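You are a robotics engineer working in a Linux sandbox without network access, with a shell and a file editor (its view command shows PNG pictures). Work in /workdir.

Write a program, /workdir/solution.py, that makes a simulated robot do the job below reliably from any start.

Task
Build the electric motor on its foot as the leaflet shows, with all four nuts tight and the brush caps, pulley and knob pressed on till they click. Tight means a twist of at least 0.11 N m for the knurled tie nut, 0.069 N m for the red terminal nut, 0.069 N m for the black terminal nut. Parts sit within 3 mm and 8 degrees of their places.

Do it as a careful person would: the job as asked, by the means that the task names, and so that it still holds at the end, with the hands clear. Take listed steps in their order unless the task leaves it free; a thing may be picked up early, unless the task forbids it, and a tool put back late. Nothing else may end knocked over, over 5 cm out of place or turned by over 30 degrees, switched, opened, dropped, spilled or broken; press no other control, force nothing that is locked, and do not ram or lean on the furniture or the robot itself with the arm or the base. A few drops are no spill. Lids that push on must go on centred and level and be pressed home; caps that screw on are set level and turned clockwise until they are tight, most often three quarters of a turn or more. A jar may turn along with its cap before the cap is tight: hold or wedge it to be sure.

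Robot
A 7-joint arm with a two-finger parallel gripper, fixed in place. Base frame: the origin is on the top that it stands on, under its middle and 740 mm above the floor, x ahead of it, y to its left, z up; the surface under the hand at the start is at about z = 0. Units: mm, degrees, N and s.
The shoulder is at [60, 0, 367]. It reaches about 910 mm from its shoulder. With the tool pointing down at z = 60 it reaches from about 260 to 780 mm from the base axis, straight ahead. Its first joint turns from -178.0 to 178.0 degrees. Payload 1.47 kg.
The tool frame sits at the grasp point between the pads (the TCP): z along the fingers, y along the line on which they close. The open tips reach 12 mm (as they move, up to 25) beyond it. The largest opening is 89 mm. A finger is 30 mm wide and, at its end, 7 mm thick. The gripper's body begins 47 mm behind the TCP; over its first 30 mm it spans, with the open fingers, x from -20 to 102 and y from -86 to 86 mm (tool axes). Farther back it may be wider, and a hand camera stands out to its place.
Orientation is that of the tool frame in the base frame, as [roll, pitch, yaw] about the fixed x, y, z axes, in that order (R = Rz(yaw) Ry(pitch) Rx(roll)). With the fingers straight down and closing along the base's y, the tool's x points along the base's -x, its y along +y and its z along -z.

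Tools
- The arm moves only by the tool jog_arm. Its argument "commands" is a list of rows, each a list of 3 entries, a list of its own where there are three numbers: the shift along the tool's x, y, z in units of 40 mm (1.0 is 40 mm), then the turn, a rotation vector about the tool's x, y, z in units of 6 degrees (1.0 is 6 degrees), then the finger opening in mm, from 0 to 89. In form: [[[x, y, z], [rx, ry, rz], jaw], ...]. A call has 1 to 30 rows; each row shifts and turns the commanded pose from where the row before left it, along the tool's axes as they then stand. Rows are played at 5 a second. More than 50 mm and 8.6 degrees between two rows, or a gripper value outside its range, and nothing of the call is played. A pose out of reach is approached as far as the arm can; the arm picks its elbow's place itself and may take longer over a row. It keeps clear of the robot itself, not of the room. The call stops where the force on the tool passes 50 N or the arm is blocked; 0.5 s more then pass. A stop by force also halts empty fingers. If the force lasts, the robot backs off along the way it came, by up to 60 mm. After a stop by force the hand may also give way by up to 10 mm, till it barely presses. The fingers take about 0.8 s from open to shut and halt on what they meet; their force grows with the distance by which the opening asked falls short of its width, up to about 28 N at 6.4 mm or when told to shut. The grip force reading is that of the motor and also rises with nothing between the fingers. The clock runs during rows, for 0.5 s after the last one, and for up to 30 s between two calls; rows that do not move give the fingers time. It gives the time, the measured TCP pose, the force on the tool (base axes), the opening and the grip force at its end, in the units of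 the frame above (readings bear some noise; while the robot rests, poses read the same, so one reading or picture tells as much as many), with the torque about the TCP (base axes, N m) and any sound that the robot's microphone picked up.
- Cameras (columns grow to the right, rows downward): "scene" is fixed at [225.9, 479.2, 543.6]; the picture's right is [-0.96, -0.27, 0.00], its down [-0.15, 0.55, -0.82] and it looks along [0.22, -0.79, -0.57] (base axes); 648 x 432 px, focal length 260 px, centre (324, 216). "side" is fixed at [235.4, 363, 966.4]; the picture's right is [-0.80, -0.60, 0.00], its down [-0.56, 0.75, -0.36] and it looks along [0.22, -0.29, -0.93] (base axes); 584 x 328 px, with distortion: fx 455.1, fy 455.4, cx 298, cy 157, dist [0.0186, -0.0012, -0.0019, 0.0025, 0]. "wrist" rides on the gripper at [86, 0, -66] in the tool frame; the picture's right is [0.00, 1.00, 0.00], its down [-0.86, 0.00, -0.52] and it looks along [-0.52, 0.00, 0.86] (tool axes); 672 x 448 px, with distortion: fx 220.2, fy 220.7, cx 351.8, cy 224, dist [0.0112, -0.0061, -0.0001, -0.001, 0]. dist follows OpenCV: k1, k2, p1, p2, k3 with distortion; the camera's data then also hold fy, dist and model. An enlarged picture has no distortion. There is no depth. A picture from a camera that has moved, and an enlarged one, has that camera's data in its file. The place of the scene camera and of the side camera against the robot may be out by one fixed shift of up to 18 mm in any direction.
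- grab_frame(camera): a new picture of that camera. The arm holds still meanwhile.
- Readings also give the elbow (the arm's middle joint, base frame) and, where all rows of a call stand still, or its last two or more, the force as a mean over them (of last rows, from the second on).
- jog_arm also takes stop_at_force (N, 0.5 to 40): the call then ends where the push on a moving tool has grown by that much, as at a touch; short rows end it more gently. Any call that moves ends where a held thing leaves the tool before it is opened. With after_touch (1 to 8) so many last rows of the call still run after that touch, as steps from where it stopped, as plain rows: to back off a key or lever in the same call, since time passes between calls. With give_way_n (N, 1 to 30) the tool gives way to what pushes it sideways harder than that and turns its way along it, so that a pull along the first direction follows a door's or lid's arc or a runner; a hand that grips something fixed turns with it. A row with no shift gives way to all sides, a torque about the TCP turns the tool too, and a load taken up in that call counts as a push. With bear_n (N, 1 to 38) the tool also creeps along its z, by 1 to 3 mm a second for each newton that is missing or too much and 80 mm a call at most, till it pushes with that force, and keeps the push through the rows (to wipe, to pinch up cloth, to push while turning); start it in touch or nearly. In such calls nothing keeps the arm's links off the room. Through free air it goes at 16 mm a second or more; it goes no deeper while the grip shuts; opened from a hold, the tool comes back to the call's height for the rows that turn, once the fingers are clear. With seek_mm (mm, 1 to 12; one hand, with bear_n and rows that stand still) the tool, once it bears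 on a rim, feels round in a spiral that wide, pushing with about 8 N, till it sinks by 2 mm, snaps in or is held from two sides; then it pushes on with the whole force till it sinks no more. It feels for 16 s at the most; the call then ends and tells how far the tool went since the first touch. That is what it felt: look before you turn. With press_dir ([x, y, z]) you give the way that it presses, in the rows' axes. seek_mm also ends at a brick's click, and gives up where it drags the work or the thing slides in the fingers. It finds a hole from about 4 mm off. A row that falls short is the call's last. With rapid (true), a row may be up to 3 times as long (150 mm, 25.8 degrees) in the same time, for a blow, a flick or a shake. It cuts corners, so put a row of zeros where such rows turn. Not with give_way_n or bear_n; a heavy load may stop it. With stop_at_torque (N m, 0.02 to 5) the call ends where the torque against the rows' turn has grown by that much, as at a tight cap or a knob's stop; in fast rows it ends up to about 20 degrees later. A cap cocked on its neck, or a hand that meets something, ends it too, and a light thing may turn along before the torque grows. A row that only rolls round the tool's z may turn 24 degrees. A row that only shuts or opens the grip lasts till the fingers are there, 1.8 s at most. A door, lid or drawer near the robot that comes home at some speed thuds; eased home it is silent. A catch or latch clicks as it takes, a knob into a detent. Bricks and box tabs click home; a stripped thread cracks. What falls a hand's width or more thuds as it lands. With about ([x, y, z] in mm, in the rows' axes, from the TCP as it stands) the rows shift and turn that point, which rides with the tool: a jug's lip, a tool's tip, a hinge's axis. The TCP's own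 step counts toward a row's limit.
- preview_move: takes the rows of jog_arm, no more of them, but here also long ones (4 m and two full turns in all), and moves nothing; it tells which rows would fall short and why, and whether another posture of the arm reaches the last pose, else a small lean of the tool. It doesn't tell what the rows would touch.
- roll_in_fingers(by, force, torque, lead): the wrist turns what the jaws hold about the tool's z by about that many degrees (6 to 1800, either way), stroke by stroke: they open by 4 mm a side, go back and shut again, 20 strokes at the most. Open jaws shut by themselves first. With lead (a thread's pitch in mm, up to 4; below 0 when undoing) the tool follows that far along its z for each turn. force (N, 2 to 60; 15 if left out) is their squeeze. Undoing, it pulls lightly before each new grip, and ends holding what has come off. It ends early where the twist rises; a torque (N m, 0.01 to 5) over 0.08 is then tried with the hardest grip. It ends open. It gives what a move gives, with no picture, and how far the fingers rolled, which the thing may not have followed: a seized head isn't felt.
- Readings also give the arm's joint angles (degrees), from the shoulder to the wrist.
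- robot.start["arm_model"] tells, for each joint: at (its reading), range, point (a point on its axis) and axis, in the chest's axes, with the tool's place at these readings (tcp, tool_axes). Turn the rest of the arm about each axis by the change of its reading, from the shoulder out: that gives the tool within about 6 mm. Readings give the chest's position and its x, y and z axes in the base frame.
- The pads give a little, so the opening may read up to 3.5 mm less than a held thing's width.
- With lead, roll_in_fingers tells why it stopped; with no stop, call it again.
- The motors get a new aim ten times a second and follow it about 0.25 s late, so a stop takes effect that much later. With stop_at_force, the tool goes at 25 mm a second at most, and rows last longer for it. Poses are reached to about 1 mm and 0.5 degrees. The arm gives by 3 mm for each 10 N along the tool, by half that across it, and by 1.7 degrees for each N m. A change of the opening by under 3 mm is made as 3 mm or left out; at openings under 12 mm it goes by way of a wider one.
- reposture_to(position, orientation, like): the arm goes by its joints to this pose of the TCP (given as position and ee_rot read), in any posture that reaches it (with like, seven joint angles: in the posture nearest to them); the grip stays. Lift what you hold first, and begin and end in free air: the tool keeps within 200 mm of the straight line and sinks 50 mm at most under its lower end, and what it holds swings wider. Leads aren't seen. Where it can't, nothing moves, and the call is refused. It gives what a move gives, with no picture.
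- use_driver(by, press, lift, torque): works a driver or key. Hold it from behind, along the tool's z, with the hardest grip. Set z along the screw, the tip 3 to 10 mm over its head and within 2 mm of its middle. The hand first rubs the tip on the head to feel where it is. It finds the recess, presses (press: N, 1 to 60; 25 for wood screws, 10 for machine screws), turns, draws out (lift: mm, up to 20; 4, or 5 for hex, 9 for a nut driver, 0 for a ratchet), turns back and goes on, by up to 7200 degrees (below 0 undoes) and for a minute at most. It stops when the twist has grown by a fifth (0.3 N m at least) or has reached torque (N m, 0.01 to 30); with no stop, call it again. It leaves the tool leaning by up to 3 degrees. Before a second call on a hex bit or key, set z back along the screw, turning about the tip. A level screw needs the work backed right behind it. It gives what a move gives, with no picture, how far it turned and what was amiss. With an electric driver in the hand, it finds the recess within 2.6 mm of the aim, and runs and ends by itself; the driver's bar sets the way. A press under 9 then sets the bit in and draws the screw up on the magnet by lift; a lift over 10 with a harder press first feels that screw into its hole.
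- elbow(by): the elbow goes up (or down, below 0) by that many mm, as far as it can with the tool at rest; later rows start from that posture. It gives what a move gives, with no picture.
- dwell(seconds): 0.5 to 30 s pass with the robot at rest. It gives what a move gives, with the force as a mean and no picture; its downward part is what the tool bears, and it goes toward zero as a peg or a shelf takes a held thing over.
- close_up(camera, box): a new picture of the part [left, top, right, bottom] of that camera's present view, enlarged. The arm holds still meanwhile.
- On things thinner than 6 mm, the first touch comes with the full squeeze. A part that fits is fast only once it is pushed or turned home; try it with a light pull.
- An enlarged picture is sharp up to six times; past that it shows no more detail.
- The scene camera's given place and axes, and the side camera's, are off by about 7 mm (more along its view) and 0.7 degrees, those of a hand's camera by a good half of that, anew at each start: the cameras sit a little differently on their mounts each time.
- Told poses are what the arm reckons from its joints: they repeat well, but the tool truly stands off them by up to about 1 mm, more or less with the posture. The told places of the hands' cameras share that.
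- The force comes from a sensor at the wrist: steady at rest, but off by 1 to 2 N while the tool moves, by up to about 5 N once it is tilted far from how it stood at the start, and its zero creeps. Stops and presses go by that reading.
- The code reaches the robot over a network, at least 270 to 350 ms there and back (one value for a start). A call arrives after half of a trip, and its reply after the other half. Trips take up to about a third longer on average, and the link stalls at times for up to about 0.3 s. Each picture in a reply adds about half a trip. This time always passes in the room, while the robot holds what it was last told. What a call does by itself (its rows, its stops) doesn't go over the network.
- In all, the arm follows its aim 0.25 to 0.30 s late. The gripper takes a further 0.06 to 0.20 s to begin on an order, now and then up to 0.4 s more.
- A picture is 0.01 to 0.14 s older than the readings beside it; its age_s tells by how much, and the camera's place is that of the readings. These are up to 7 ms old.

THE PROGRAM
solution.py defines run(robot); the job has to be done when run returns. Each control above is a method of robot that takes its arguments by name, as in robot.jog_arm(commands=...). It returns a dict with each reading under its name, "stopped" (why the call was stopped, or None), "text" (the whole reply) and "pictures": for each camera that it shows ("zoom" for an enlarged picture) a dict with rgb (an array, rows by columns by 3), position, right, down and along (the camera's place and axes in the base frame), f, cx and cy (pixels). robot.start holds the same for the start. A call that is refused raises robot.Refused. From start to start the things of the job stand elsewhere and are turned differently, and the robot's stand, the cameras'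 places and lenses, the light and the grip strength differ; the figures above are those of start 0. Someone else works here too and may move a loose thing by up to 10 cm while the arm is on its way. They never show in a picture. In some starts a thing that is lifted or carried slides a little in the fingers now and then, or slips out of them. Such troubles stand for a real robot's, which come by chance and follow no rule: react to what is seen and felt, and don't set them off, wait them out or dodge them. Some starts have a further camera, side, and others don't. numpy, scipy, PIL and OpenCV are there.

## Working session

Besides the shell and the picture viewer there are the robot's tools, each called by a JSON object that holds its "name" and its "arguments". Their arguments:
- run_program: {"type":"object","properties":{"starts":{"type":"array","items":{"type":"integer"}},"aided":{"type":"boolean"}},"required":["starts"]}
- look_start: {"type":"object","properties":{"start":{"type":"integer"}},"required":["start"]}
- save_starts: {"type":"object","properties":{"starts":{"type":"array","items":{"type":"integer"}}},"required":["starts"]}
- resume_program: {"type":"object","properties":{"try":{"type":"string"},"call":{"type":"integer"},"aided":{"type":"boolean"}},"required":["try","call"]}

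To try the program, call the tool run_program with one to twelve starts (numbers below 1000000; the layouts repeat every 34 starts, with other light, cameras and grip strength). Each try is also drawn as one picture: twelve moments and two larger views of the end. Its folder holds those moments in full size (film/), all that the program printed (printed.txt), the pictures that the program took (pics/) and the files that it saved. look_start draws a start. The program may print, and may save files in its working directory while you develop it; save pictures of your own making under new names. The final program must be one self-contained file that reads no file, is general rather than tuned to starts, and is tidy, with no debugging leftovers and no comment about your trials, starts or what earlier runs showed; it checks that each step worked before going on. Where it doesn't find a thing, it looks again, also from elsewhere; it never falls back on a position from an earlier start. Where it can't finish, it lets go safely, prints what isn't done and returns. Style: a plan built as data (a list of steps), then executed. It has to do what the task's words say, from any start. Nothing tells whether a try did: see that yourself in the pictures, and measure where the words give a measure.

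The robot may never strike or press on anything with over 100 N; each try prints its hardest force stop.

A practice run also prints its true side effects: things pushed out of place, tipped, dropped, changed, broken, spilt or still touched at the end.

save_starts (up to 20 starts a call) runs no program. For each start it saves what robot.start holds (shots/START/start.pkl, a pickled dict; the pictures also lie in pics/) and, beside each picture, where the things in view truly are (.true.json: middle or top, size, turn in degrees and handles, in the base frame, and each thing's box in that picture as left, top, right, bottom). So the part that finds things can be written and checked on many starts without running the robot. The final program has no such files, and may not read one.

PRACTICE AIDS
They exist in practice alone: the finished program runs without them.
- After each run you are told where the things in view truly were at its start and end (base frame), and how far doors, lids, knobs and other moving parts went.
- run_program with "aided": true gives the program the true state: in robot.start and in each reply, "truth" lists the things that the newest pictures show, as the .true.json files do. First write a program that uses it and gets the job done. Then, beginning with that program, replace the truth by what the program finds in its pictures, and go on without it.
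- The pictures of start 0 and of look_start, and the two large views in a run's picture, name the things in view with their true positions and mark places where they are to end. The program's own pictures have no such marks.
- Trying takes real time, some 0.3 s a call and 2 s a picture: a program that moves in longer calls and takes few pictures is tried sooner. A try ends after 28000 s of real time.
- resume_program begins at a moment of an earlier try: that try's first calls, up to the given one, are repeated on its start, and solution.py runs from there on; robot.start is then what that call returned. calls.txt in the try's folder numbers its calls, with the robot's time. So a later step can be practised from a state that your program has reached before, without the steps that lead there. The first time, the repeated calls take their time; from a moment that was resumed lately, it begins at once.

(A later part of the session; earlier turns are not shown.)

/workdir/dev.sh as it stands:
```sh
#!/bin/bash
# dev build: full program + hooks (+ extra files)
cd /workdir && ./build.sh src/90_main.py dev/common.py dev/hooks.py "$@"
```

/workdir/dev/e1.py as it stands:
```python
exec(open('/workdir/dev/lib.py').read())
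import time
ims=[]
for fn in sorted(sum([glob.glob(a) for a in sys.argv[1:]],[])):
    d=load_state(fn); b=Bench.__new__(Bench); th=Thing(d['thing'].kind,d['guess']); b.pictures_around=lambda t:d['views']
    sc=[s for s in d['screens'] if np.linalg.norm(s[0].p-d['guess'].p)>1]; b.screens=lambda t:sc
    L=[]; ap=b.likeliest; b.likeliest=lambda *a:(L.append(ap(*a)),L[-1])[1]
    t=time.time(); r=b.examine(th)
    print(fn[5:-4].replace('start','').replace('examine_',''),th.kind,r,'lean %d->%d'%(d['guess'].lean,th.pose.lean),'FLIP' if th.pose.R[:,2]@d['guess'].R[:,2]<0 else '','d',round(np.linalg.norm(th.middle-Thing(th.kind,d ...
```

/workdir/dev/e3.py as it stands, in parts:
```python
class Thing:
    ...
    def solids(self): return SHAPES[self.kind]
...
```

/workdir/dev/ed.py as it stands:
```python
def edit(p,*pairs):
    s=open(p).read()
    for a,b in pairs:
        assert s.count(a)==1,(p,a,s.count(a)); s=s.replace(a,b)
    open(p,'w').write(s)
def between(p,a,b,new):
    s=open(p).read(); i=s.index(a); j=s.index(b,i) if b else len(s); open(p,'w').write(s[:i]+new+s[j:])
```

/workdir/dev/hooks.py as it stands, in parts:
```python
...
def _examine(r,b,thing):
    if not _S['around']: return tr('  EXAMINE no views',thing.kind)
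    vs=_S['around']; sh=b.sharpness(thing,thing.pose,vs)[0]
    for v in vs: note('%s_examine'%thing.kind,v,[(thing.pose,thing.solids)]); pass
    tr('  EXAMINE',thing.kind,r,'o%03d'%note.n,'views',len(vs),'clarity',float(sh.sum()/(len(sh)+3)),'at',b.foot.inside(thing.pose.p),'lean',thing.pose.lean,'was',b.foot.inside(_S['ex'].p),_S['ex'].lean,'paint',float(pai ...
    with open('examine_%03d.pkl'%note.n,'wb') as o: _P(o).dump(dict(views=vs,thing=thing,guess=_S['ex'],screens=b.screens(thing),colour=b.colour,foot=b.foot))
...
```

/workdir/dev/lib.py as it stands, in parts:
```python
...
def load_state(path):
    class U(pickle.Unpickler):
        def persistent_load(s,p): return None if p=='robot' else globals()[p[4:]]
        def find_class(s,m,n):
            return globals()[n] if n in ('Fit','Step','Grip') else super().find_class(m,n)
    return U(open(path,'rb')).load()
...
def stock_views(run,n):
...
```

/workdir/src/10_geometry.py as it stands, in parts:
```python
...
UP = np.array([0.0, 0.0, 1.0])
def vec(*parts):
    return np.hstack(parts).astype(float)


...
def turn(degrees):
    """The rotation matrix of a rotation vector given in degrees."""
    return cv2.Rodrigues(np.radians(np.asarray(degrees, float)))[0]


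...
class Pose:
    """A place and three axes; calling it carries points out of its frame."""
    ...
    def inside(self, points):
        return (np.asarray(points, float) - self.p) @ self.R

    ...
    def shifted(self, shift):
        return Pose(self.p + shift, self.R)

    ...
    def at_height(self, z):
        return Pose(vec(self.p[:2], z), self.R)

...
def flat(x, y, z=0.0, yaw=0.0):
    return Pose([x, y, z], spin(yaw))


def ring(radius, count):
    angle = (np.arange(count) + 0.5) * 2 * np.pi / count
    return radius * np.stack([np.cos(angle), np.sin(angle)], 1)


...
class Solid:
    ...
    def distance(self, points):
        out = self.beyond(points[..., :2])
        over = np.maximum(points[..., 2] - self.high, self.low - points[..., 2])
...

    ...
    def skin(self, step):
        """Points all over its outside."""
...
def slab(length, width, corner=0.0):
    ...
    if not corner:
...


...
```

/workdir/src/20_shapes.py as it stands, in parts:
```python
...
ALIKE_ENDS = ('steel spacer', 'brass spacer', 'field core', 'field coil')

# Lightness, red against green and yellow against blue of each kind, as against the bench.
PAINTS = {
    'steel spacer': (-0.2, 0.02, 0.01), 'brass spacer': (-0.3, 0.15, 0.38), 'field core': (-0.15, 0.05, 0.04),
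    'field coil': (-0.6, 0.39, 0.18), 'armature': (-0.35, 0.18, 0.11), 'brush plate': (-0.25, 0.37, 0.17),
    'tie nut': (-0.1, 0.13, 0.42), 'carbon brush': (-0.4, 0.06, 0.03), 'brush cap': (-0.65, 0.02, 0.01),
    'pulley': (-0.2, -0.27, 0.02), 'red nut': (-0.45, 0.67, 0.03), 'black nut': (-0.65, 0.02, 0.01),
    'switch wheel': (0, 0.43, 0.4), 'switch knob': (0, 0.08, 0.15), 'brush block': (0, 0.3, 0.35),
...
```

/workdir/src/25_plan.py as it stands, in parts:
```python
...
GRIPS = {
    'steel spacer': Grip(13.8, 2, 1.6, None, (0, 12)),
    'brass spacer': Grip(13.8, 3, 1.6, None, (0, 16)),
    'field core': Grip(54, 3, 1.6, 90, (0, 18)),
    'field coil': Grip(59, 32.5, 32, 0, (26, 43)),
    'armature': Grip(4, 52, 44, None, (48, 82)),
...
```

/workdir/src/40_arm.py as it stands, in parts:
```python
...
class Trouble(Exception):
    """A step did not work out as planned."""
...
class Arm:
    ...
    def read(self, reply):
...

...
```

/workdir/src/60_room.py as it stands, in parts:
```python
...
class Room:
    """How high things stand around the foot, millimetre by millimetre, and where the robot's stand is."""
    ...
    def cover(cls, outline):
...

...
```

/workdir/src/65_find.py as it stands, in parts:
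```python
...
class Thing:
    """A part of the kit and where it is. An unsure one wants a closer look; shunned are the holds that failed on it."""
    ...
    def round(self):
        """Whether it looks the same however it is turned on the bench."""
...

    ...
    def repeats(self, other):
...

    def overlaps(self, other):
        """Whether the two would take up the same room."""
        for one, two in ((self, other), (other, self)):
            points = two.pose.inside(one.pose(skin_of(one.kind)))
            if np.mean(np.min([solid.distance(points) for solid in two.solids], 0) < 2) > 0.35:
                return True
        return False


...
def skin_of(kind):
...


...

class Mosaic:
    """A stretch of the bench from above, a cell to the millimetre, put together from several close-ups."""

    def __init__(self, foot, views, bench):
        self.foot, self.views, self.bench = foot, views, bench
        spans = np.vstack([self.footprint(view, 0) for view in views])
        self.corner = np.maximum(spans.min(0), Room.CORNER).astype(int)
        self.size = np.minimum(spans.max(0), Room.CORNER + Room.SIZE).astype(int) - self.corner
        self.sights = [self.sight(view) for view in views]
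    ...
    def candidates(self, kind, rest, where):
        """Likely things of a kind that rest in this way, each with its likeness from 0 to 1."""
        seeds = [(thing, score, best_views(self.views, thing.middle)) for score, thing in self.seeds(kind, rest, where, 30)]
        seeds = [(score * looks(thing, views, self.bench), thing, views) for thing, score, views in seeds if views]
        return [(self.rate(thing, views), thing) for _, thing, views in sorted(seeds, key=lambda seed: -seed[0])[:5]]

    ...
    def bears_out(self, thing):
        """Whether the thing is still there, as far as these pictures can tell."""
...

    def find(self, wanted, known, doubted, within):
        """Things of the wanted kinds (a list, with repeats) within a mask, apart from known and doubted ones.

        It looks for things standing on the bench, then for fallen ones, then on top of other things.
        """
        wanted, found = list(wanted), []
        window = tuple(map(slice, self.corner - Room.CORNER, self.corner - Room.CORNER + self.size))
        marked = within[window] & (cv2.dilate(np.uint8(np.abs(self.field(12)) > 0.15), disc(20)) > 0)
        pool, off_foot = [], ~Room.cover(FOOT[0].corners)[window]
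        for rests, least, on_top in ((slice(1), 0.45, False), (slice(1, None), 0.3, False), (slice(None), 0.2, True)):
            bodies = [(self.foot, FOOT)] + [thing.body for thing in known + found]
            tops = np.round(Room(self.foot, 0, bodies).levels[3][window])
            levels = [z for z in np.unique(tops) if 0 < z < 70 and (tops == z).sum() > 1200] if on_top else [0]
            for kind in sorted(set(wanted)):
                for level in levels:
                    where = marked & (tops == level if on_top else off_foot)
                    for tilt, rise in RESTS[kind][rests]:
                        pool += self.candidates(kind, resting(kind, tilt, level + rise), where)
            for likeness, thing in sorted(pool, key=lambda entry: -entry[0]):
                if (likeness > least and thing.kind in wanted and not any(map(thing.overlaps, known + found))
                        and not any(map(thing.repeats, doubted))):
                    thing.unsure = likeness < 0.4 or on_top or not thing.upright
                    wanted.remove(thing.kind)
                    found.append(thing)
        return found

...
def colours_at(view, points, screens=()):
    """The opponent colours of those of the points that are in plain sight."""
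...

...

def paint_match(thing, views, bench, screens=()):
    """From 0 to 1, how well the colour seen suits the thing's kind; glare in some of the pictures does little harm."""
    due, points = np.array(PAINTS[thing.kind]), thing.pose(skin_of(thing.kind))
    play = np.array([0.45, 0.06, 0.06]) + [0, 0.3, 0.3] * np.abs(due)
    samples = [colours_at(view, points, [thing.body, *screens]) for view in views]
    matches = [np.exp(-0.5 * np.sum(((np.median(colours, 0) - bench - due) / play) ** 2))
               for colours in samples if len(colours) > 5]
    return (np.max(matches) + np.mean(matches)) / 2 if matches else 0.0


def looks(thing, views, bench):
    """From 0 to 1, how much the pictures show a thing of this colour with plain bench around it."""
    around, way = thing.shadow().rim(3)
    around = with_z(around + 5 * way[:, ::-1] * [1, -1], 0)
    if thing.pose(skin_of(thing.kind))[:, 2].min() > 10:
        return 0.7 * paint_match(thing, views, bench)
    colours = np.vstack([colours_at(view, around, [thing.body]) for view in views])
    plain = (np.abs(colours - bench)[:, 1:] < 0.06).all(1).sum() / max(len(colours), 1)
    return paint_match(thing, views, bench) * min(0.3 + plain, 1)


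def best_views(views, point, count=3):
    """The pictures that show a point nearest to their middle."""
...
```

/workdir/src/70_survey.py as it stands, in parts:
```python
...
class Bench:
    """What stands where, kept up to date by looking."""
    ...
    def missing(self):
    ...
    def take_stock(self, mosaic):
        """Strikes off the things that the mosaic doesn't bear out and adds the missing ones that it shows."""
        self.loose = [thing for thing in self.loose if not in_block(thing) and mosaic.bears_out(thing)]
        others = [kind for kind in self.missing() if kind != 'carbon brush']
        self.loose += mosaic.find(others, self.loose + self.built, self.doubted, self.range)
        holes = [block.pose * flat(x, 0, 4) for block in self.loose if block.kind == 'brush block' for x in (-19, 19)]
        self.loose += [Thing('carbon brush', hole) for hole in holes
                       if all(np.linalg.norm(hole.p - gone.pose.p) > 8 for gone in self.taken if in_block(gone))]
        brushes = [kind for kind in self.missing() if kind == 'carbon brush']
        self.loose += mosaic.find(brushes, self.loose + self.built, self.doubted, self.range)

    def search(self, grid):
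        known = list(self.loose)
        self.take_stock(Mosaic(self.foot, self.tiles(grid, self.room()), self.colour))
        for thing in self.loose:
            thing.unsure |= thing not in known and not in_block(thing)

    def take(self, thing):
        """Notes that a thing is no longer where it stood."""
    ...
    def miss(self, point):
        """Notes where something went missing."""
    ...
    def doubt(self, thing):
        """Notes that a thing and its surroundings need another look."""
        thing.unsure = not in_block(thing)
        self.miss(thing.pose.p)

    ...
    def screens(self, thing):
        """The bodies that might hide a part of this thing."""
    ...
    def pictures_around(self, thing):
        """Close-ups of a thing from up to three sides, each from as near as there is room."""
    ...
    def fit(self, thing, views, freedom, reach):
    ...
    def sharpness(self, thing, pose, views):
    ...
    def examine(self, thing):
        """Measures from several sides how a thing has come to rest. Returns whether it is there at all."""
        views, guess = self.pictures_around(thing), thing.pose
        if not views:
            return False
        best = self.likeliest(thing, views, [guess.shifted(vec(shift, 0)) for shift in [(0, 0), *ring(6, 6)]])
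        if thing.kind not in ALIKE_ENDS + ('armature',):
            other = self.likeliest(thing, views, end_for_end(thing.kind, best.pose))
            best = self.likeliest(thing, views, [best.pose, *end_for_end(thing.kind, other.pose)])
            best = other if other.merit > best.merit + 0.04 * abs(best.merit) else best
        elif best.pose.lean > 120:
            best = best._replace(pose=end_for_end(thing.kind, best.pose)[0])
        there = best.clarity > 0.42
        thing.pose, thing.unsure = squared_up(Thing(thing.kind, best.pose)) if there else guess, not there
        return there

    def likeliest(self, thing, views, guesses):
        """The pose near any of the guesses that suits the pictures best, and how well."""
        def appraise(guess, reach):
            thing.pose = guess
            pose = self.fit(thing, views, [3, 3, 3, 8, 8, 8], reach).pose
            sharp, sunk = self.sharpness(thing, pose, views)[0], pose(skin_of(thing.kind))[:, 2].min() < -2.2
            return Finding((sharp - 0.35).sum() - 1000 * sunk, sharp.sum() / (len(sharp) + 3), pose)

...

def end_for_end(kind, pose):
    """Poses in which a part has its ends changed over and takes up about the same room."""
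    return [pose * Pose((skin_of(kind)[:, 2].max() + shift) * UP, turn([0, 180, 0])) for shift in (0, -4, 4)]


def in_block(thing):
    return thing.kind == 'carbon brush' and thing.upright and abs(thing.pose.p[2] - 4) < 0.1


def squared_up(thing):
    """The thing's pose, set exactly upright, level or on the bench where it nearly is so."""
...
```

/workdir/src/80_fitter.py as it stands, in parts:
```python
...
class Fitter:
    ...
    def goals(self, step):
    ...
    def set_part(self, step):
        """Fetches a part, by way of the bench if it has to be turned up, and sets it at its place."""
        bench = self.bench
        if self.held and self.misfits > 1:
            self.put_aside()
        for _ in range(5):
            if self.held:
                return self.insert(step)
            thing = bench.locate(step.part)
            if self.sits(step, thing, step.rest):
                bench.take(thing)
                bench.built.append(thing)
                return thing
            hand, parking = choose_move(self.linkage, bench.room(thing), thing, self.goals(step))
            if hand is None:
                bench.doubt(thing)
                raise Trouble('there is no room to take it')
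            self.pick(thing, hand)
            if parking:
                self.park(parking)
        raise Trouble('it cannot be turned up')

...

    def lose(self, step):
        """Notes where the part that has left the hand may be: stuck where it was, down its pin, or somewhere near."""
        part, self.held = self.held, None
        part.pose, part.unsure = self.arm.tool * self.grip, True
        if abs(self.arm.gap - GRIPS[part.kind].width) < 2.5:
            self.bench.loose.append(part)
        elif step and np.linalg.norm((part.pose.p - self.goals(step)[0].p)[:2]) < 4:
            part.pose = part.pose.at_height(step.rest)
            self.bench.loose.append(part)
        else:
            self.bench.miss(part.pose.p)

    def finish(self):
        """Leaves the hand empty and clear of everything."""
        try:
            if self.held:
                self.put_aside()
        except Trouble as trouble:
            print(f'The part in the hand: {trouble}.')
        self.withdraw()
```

View /workdir/v/a.png

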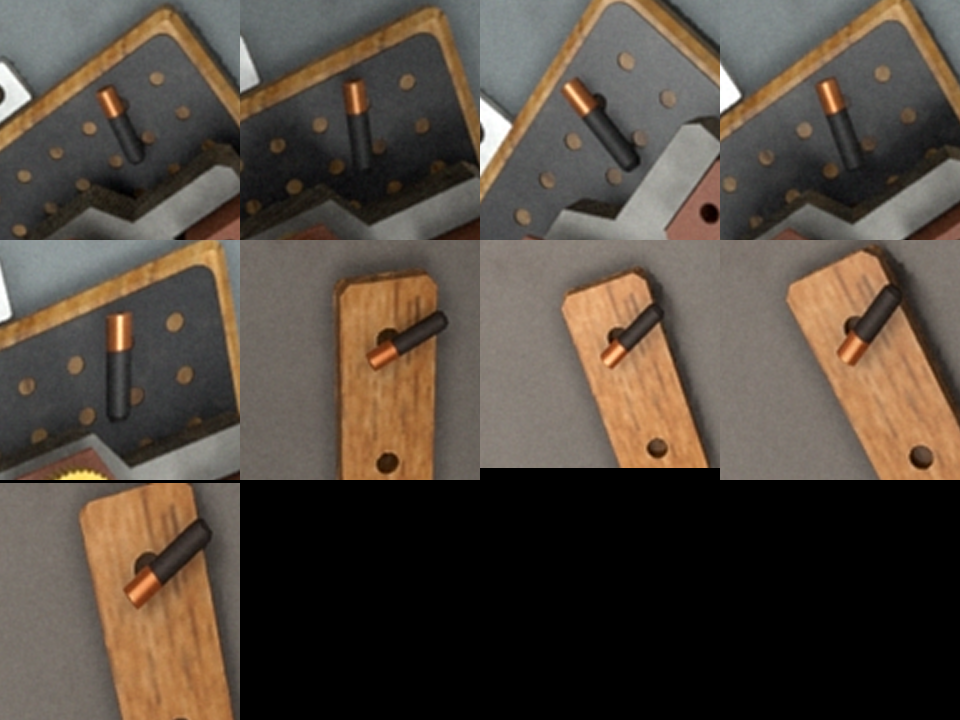

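```bash
cd /workdir && cat > /tmp/p.py <<'E'
exec(open('/workdir/dev/ed.py').read())
edit('src/20_shapes.py',("'carbon brush': (-0.4, 0.06, 0.03)","'carbon brush': (-0.4, 0.35, 0.28)"),
 ("# Lightness, red against green and yellow against blue of each kind, as against the bench.","# Lightness, red against green and yellow against blue of each kind (of a brush's copper end), as against the bench."))
p='src/65_find.py'
between(p,"def paint_match(","def looks(",'''def paint_match(thing, views, bench):
    """From 0 to 1, how well the colour seen suits the thing's kind; glare in some of the pictures does little harm."""
    due = np.array(PAINTS[thing.kind])
    points = thing.pose(thing.solids[-1].skin(1.2) if thing.kind == 'carbon brush' else skin_of(thing.kind))
    play = np.array([0.45, 0.06, 0.06]) + [0, 0.3, 0.3] * np.abs(due)
    samples = [colours_at(view, points, [thing.body]) for view in views]
    matches = [np.exp(-0.5 * np.sum(((np.median(colours, 0) - bench - due) / play) ** 2))
               for colours in samples if len(colours) > 5]
    return (np.max(matches) + np.mean(matches)) / 2 * ends_match(thing, views) if matches else 0.0


def ends_match(thing, views, screens=()):
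    """From 0 to 1, how clearly a brush's copper end stands out from its carbon; 1 for the other kinds."""
    if thing.kind != 'carbon brush':
        return 1.0
    carbon, copper = [np.vstack([colours_at(view, thing.pose(solid.skin(1.2)), [thing.body, *screens]) for view in views])
                      for solid in thing.solids]
    if min(len(carbon), len(copper)) < 6:
        return 0.0
    lighter, redder, _ = np.median(copper, 0) - np.median(carbon, 0)
    return float(np.clip(min(lighter / 0.2, redder / 0.06), 0, 1))


''')
edit(p,("""        seeds = [(thing, score, best_views(self.views, thing.middle)) for score, thing in self.seeds(kind, rest, where, 30)]
""","""        seeds = self.seeds(kind, rest, where, 30)
        if kind == 'carbon brush':
            seeds += [(score, Thing(kind, end_for_end(kind, thing.pose))) for score, thing in seeds]
        seeds = [(thing, score, best_views(self.views, thing.middle)) for score, thing in seeds]
"""),
("class Mosaic:",'''def end_for_end(kind, pose, shift=0):
    """The pose in which a part takes up the same room with its ends changed over."""
    return pose * Pose((skin_of(kind)[:, 2].max() + shift) * UP, turn([0, 180, 0]))


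class Mosaic:'''))
p='src/70_survey.py'
between(p,"def end_for_end(","def in_block(","")
edit(p,("""            other = self.likeliest(thing, views, end_for_end(thing.kind, best.pose))
            best = self.likeliest(thing, views, [best.pose, *end_for_end(thing.kind, other.pose)])
""","""            other = self.likeliest(thing, views, [end_for_end(kind, best.pose, shift) for shift in (0, -4, 4)])
            best = self.likeliest(thing, views, [best.pose, end_for_end(kind, other.pose)])
"""),("end_for_end(thing.kind, best.pose)[0])","end_for_end(kind, best.pose))"),
("views, guess = self.pictures_around(thing), thing.pose","views, kind, guess = self.pictures_around(thing), thing.kind, thing.pose"),
("if thing.kind not in ALIKE_ENDS","if kind not in ALIKE_ENDS"),("squared_up(Thing(thing.kind, best.pose))","squared_up(Thing(kind, best.pose))"),
("""            pose = self.fit(thing, views, [3, 3, 3, 8, 8, 8], reach).pose
            sharp, sunk = self.sharpness(thing, pose, views)[0], pose(skin_of(thing.kind))[:, 2].min() < -2.2
""","""            thing.pose = pose = self.fit(thing, views, [3, 3, 3, 8, 8, 8], reach).pose
            sharp = self.sharpness(thing, pose, views)[0] * ends_match(thing, views, self.screens(thing))
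            sunk = pose(skin_of(thing.kind))[:, 2].min() < -2.2
"""),
("""    return thing.kind == 'carbon brush' and thing.upright and abs(thing.pose.p[2] - 4) < 0.1""",
"""    return thing.kind == 'carbon brush' and thing.pose.lean < 8 and abs(thing.pose.p[2] - 4) < 1.8"""),
("thing.unsure |= thing not in known and not in_block(thing)","thing.unsure |= thing not in known"),
("thing.unsure = not in_block(thing)","thing.unsure = True"))
between(p,"        self.loose = [thing for thing in self.loose if not in_block","        brushes = [kind",'''        for thing in [thing for thing in self.loose if not in_block(thing) and not mosaic.bears_out(thing)]:
            self.take(thing)
        if 'brush block' in self.missing():
            self.loose = [thing for thing in self.loose if not in_block(thing)]
        others = [kind for kind in self.missing() if kind != 'carbon brush']
        found = mosaic.find(others, self.loose + self.built, self.doubted, self.range)
        self.loose += found + [Thing('carbon brush', block.pose * flat(x, 0, 4))
                               for block in found if block.kind == 'brush block' for x in (-19, 19)]
''')
p='src/80_fitter.py'
edit(p,("""            bench.take(thing)
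            bench.miss(thing.pose.p)
            raise Trouble('it is not where it was')""","""            bench.doubt(thing)
            raise Trouble('it is not where it was')"""))
between(p,"    def lose(self, step):","    def finish(",'''    def lose(self, step):
        """Notes where the part that has left the hand may be: stuck there, down its pin, back in its block or nearby."""
        part, self.held, home = self.held, None, self.bench.taken[-1]
        part.pose, part.unsure = self.arm.tool * self.grip, True
        if abs(self.arm.gap - GRIPS[part.kind].width) < 2.5:
            self.bench.loose.append(part)
        elif step and np.linalg.norm((part.pose.p - self.goals(step)[0].p)[:2]) < 4:
            part.pose = part.pose.at_height(step.rest)
            self.bench.loose.append(part)
        elif in_block(home) and np.linalg.norm((part.pose.p - home.pose.p)[:2]) < 30:
            part.pose = home.pose
            self.bench.loose.append(part)
        else:
            self.bench.miss(part.pose.p)

''')
edit('dev/hooks.py',(",b.colour,b.screens(thing))))",",b.colour)))"))
E
python3 /tmp/p.py && ./dev.sh && python3 dev/e1.py 'runs/032_start81/examine*' 'runs/032_start78/examine_0[5-9]*' 'runs/032_start8[02]/examine_0[57]*' | cut -c1-110 | grep brush
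cat > dev/f6.py <<'E'
exec(open('/workdir/dev/lib.py').read())
import time
for a in sys.argv[1:]:
    run,n,*kinds=a.split(':'); d,V=stock_views(run,int(n)); foot=d['foot']; m=Mosaic(foot,V,d['colour']); t=time.time()
    b=load_state(f'runs/{run}/state_0.pkl')['f'].bench; rng=getattr(b,'range',b.ground<=0)
    known=[t for t in d['loose']+d['built'] if not (t.kind in kinds and t in d['loose'] and not in_block(t))]
    L=[]; c=m.candidates; m.candidates=lambda *a:(lambda r:(L.extend(r),r)[1])(c(*a))
    F=m.find(kinds,known,[],rng)
    print(a,'%.0fs'%(time.time()-t),[(f.kind,foot.inside(f.middle).round().tolist(),round(f.pose.lean)) for f in F],[(round(float(l),2),foot.inside(f.middle).round().tolist()) for l,f in sorted(L,key=lambda e:-e[0])[:4]])
E
python3 dev/f6.py "032_start78:3:carbon brush" "032_start78:4:carbon brush" "032_start78:7:carbon brush" "028_start34:2:carbon brush" "032_start81:2:carbon brush" "032_start81:3:carbon brush" "032_start81:6:carbon brush"
```

```text
2082 solution.py
032_78/053 carbon brush False lean 0->0  d 0.0 low 0.0 merit [-431, -403, -380] cl [np.float64(0.05), np.float
032_78/056 carbon brush False lean 90->90  d 0.0 low 14.0 merit [-357, -292, -311] cl [np.float64(0.0), np.flo
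032_78/059 carbon brush False lean 0->0  d 0.0 low 0.0 merit [-303, -442, -354] cl [np.float64(0.15), np.float
032_78/062 carbon brush False lean 90->90  d 0.0 low 14.0 merit [-346, -245, -345] cl [np.float64(0.0), np.flo
032_78/065 carbon brush False lean 90->90  d 0.0 low 14.0 merit [-477, -404, -149] cl [np.float64(0.0), np.flo
032_78/071 carbon brush True lean 89->90  d 0.6 low 0.0 merit [1077, -945, 1077] cl [np.float64(0.75), np.floa
032_78/078 carbon brush True lean 0->0  d 0.6 low 55.8 merit [428, 0, 428] cl [np.float64(0.73), np.float64(0.
032_80/070 carbon brush True lean 0->0  d 1.1 low 56.3 merit [428, -157, 448] cl [np.float64(0.75), np.float64
032_80/077 carbon brush True lean 0->0  d 0.6 low 56.2 merit [465, -230, 464] cl [np.float64(0.71), np.float64
032_81/050 carbon brush False lean 0->0  d 0.0 low 44.0 merit [-129, -33, -96] cl [np.float64(0.15), np.float6
032_81/053 carbon brush False lean 0->0  d 0.0 low 0.0 merit [-525, -532, -527] cl [np.float64(0.0), np.float6
032_81/056 carbon brush False lean 90->90  d 0.0 low 0.0 merit [0, 0, 0] cl [np.float64(0.0), np.float64(0.0),
032_81/059 carbon brush False lean 90->90  d 0.0 low 14.0 merit [-186, -25, -25] cl [np.float64(0.0), np.float
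032_81/062 carbon brush False lean 89->89  d 0.0 low 12.8 merit [-33, 0, 0] cl [np.float64(0.0), np.float64(0.
032_81/065 carbon brush False lean 90->90  d 0.0 low 0.0 merit [-413, -290, -354] cl [np.float64(0.0), np.floa
032_81/068 carbon brush False lean 0->0  d 0.0 low 14.0 merit [-518, -564, -502] cl [np.float64(0.05), np.floa
032_81/071 carbon brush False lean 0->0  d 0.0 low 0.0 merit [-373, -360, -388] cl [np.float64(0.07), np.float
032_81/074 carbon brush False lean 90->90  d 0.0 low 14.0 merit [-577, -410, -551] cl [np.float64(0.0), np.flo
032_81/077 carbon brush False lean 0->0  d 0.0 low 0.0 merit [-529, -447, -532] cl [np.float64(0.0), np.float6
032_81/080 carbon brush False lean 90->90  d 0.0 low 13.0 merit [-488, -471, -484] cl [np.float64(0.01), np.fl
032_81/083 carbon brush False lean 90->90  d 0.0 low 11.1 merit [-12, -10, -9] cl [np.float64(0.0), np.float64
032_81/086 carbon brush False lean 90->90  d 0.0 low 0.0 merit [-289, -404, -319] cl [np.float64(0.13), np.flo
032_81/089 carbon brush False lean 90->90  d 0.0 low 0.0 merit [-15, -12, -15] cl [np.float64(0.0), np.float64
032_81/092 carbon brush False lean 0->0  d 0.0 low 0.0 merit [-419, -318, -395] cl [np.float64(0.0), np.float6
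032_81/095 carbon brush False lean 0->0  d 0.0 low 12.0 merit [-583, -423, -562] cl [np.float64(0.0), np.float
032_81/098 carbon brush False lean 90->90  d 0.0 low 0.0 merit [-76, -15, -35] cl [np.float64(0.0), np.float64
032_81/101 carbon brush False lean 90->90  d 0.0 low 2.9 merit [0, 0, 0] cl [np.float64(0.0), np.float64(0.0),
032_82/054 carbon brush True lean 0->0  d 0.9 low 56.2 merit [509, 0, 508] cl [np.float64(0.75), np.float64(0.
032_82/058 brush cap True lean 0->0  d 0.3 low -0.0 merit [539, 387, 540] cl [np.float64(0.83), np.float64(0.5
032_start78:3:carbon brush 6s [('carbon brush', [-60.0, 29.0, 17.0], 90)] [(0.49, [-60.0, 29.0, 17.0]), (0.49, [-60.0, 29.0, 17.0]), (0.24, [138.0, -57.0, 13.0]), (0.18, [135.0, -88.0, 13.0])]
032_start78:4:carbon brush 2s [('carbon brush', [65.0, 58.0, 3.0], 90)] [(0.33, [65.0, 58.0, 3.0]), (0.01, [186.0, -81.0, 3.0]), (0.01, [216.0, -92.0, 3.0]), (0.01, [354.0, -44.0, 13.0])]
032_start78:7:carbon brush 2s [('carbon brush', [211.0, -74.0, 3.0], 90)] [(0.3, [211.0, -74.0, 3.0]), (0.23, [209.0, -64.0, 13.0]), (0.21, [138.0, -57.0, 13.0]), (0.15, [208.0, -88.0, 3.0])]
028_start34:2:carbon brush 4s [('carbon brush', [-74.0, -55.0, 25.0], 180)] [(0.52, [-206.0, 113.0, 15.0]), (0.47, [-206.0, 113.0, 15.0]), (0.22, [-74.0, -55.0, 25.0]), (0.2, [-74.0, 55.0, 24.0])]
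032_start81:2:carbon brush 6s [('carbon brush', [-34.0, 57.0, 25.0], 180)] [(0.25, [-34.0, 57.0, 25.0]), (0.21, [8.0, -28.0, 25.0]), (0.17, [-287.0, 62.0, 13.0]), (0.17, [-2.0, 19.0, 74.0])]
032_start81:3:carbon brush 9s [] [(0.19, [-172.0, 115.0, 13.0]), (0.11, [21.0, -23.0, 74.0]), (0.1, [41.0, 11.0, 66.0]), (0.1, [29.0, 22.0, 76.0])]
032_start81:6:carbon brush 7s [] [(0.08, [44.0, 58.0, 27.0]), (0.07, [-8.0, -24.0, 47.0]), (0.07, [-174.0, 117.0, 13.0]), (0.06, [-21.0, 56.0, 17.0])]
```

```bash
cd /workdir && cat > /tmp/p.py <<'E'
exec(open('/workdir/dev/ed.py').read())
p='src/65_find.py'
edit(p,("""            points = two.pose.inside(one.pose(skin_of(one.kind)))
            if np.mean(np.min([solid.distance(points) for solid in two.solids], 0) < 2) > 0.35:""",
"""            points = two.pose.inside(0.75 * one.pose(skin_of(one.kind)) + 0.25 * one.middle)
            if np.mean(np.min([solid.distance(points) for solid in two.solids], 0) < 0.4) > 0.3:"""),
("(slice(1, None), 0.3, False)","(slice(1, None), 0.45, False)"))
p='src/70_survey.py'
edit(p,("""        best = self.likeliest(thing, views, [guess.shifted(vec(shift, 0)) for shift in [(0, 0), *ring(6, 6)]])
""","""        guesses = [guess.shifted(vec(shift, 0)) for shift in [(0, 0), *ring(6, 6)]]
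        best = self.likeliest(thing, views, guesses)
"""),("""            other = self.likeliest(thing, views, [end_for_end(kind, best.pose, shift) for shift in (0, -4, 4)])
""","""            other = self.likeliest(thing, views, [end_for_end(kind, best.pose, shift) for shift in (0, -4, 4)]
                                   + [end_for_end(kind, pose) for pose in guesses])
"""))
E
python3 /tmp/p.py && ./dev.sh && python3 dev/e1.py 'runs/032_start78/examine_06[5]*' 'runs/029*/examine*'| grep -E "FLIP|False|brush" | cut -c1-90
python3 dev/f6.py "032_start78:3:carbon brush" "032_start78:7:carbon brush" "028_start34:2:carbon brush"  "032_start80:2:field coil"
cat > dev/f7.py <<'E'
exec(open('/workdir/dev/lib.py').read())
import time
for run in sys.argv[1:]:
    run=run.split('/')[-1]; d,V=stock_views(run,1); foot=d['foot']; m=Mosaic(foot,V,d['colour']); t=time.time()
    L=[]; c=m.candidates; m.candidates=lambda *a:(lambda r:(L.extend(r),r)[1])(c(*a))
    F=m.find([k for k in Bench.KIT if k!='carbon brush'],[],[],Room.cover(np.add(slab(1040, 640), [-20, -40])))
    lk={id(f):l for l,f in L}
    print(run,'%.0fs'%(time.time()-t),len(F),'diff',[(f.kind,foot.inside(f.middle).round().tolist()) for f in F if not any(f.repeats(o) for o in d['loose'])],'low',[(f.kind,round(float(lk[id(f)]),2),round(f.pose.lean)) for f in F if lk[id(f)]<.55 or f.unsure],flush=True)
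E
python3 dev/f7.py runs/031_* & python3 dev/f7.py runs/032_*; wait
```

```text
2084 solution.py
029_45/003 red nut False lean 0->0  d 0.0 low 0.0 merit [-342, -471, -342] cl [np.float64(
029_49/069 brush cap True lean 0->0  d 0.7 low 0.0 merit [569, 367, 569] cl [np.float64(0.
029_49/075 brush cap True lean 89->90  d 2.4 low 0.0 merit [609, 614, 609] cl [np.float64(
029_51/022 pulley False lean 90->90  d 0.0 low 0.0 merit [-167, -164, -167] cl [np.float64
029_51/042 brush cap True lean 0->0  d 0.1 low 0.0 merit [518, 310, 518] cl [np.float64(0.
029_51/048 brush cap True lean 89->90  d 3.4 low 0.0 merit [624, 580, 623] cl [np.float64(
029_51/054 brush cap True lean 180->180  d 2.5 low 0.0 merit [845, 487, 845] cl [np.float6
032_78/065 carbon brush True lean 90->89 FLIP d 2.0 low 14.0 merit [-477, 873, -404] cl [n
032_start78:3:carbon brush 7s [('carbon brush', [-60.0, 29.0, 17.0], 90)] [(0.49, [-60.0, 29.0, 17.0]), (0.49, [-60.0, 29.0, 17.0]), (0.24, [138.0, -57.0, 13.0]), (0.18, [135.0, -88.0, 13.0])]
032_start78:7:carbon brush 6s [('carbon brush', [-60.0, 28.0, 17.0], 90)] [(0.56, [-60.0, 28.0, 17.0]), (0.55, [-60.0, 28.0, 17.0]), (0.3, [211.0, -74.0, 3.0]), (0.23, [209.0, -64.0, 13.0])]
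028_start34:2:carbon brush 4s [('carbon brush', [-206.0, 113.0, 15.0], 90)] [(0.52, [-206.0, 113.0, 15.0]), (0.47, [-206.0, 113.0, 15.0]), (0.22, [-74.0, -55.0, 25.0]), (0.2, [-74.0, 55.0, 24.0])]
032_start80:2:field coil 6s [('field coil', [-35.0, -174.0, 21.0], 0)] [(0.25, [-35.0, -174.0, 21.0]), (0.25, [-35.0, -174.0, 22.0]), (0.21, [-36.0, -164.0, 21.0]), (0.2, [-26.0, -171.0, 21.0])]
032_start103 14s 19 diff [] low [('tie nut', 0.55, 0), ('spare block', 0.52, 0), ('pulley', 0.5, 0), ('switch wheel', 0.48, 0)]
031_start68 15s 19 diff [] low [('brush cap', 0.54, 0), ('brush block', 0.51, 0)]
032_start76 15s 19 diff [] low []
031_start69 15s 19 diff [] low [('pulley', 0.5, 0), ('switch wheel', 0.49, 0)]
032_start77 15s 19 diff [] low []
031_start70 15s 19 diff [] low []
031_start71 15s 19 diff [] low [('switch wheel', 0.5, 0)]
032_start78 15s 19 diff [] low []
032_start79 15s 19 diff [] low []
031_start72 19s 19 diff [] low [('switch wheel', 0.44, 0)]
032_start80 15s 19 diff [] low []
031_start73 14s 19 diff [] low [('switch wheel', 0.5, 0)]
032_start81 14s 19 diff [] low [('brass spacer', 0.51, 0), ('switch wheel', 0.5, 0)]
031_start74 21s 19 diff [] low [('armature', 0.7, 35)]
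032_start82 14s 19 diff [] low []
031_start75 14s 19 diff [] low [('brush block', 0.52, 0)]
```

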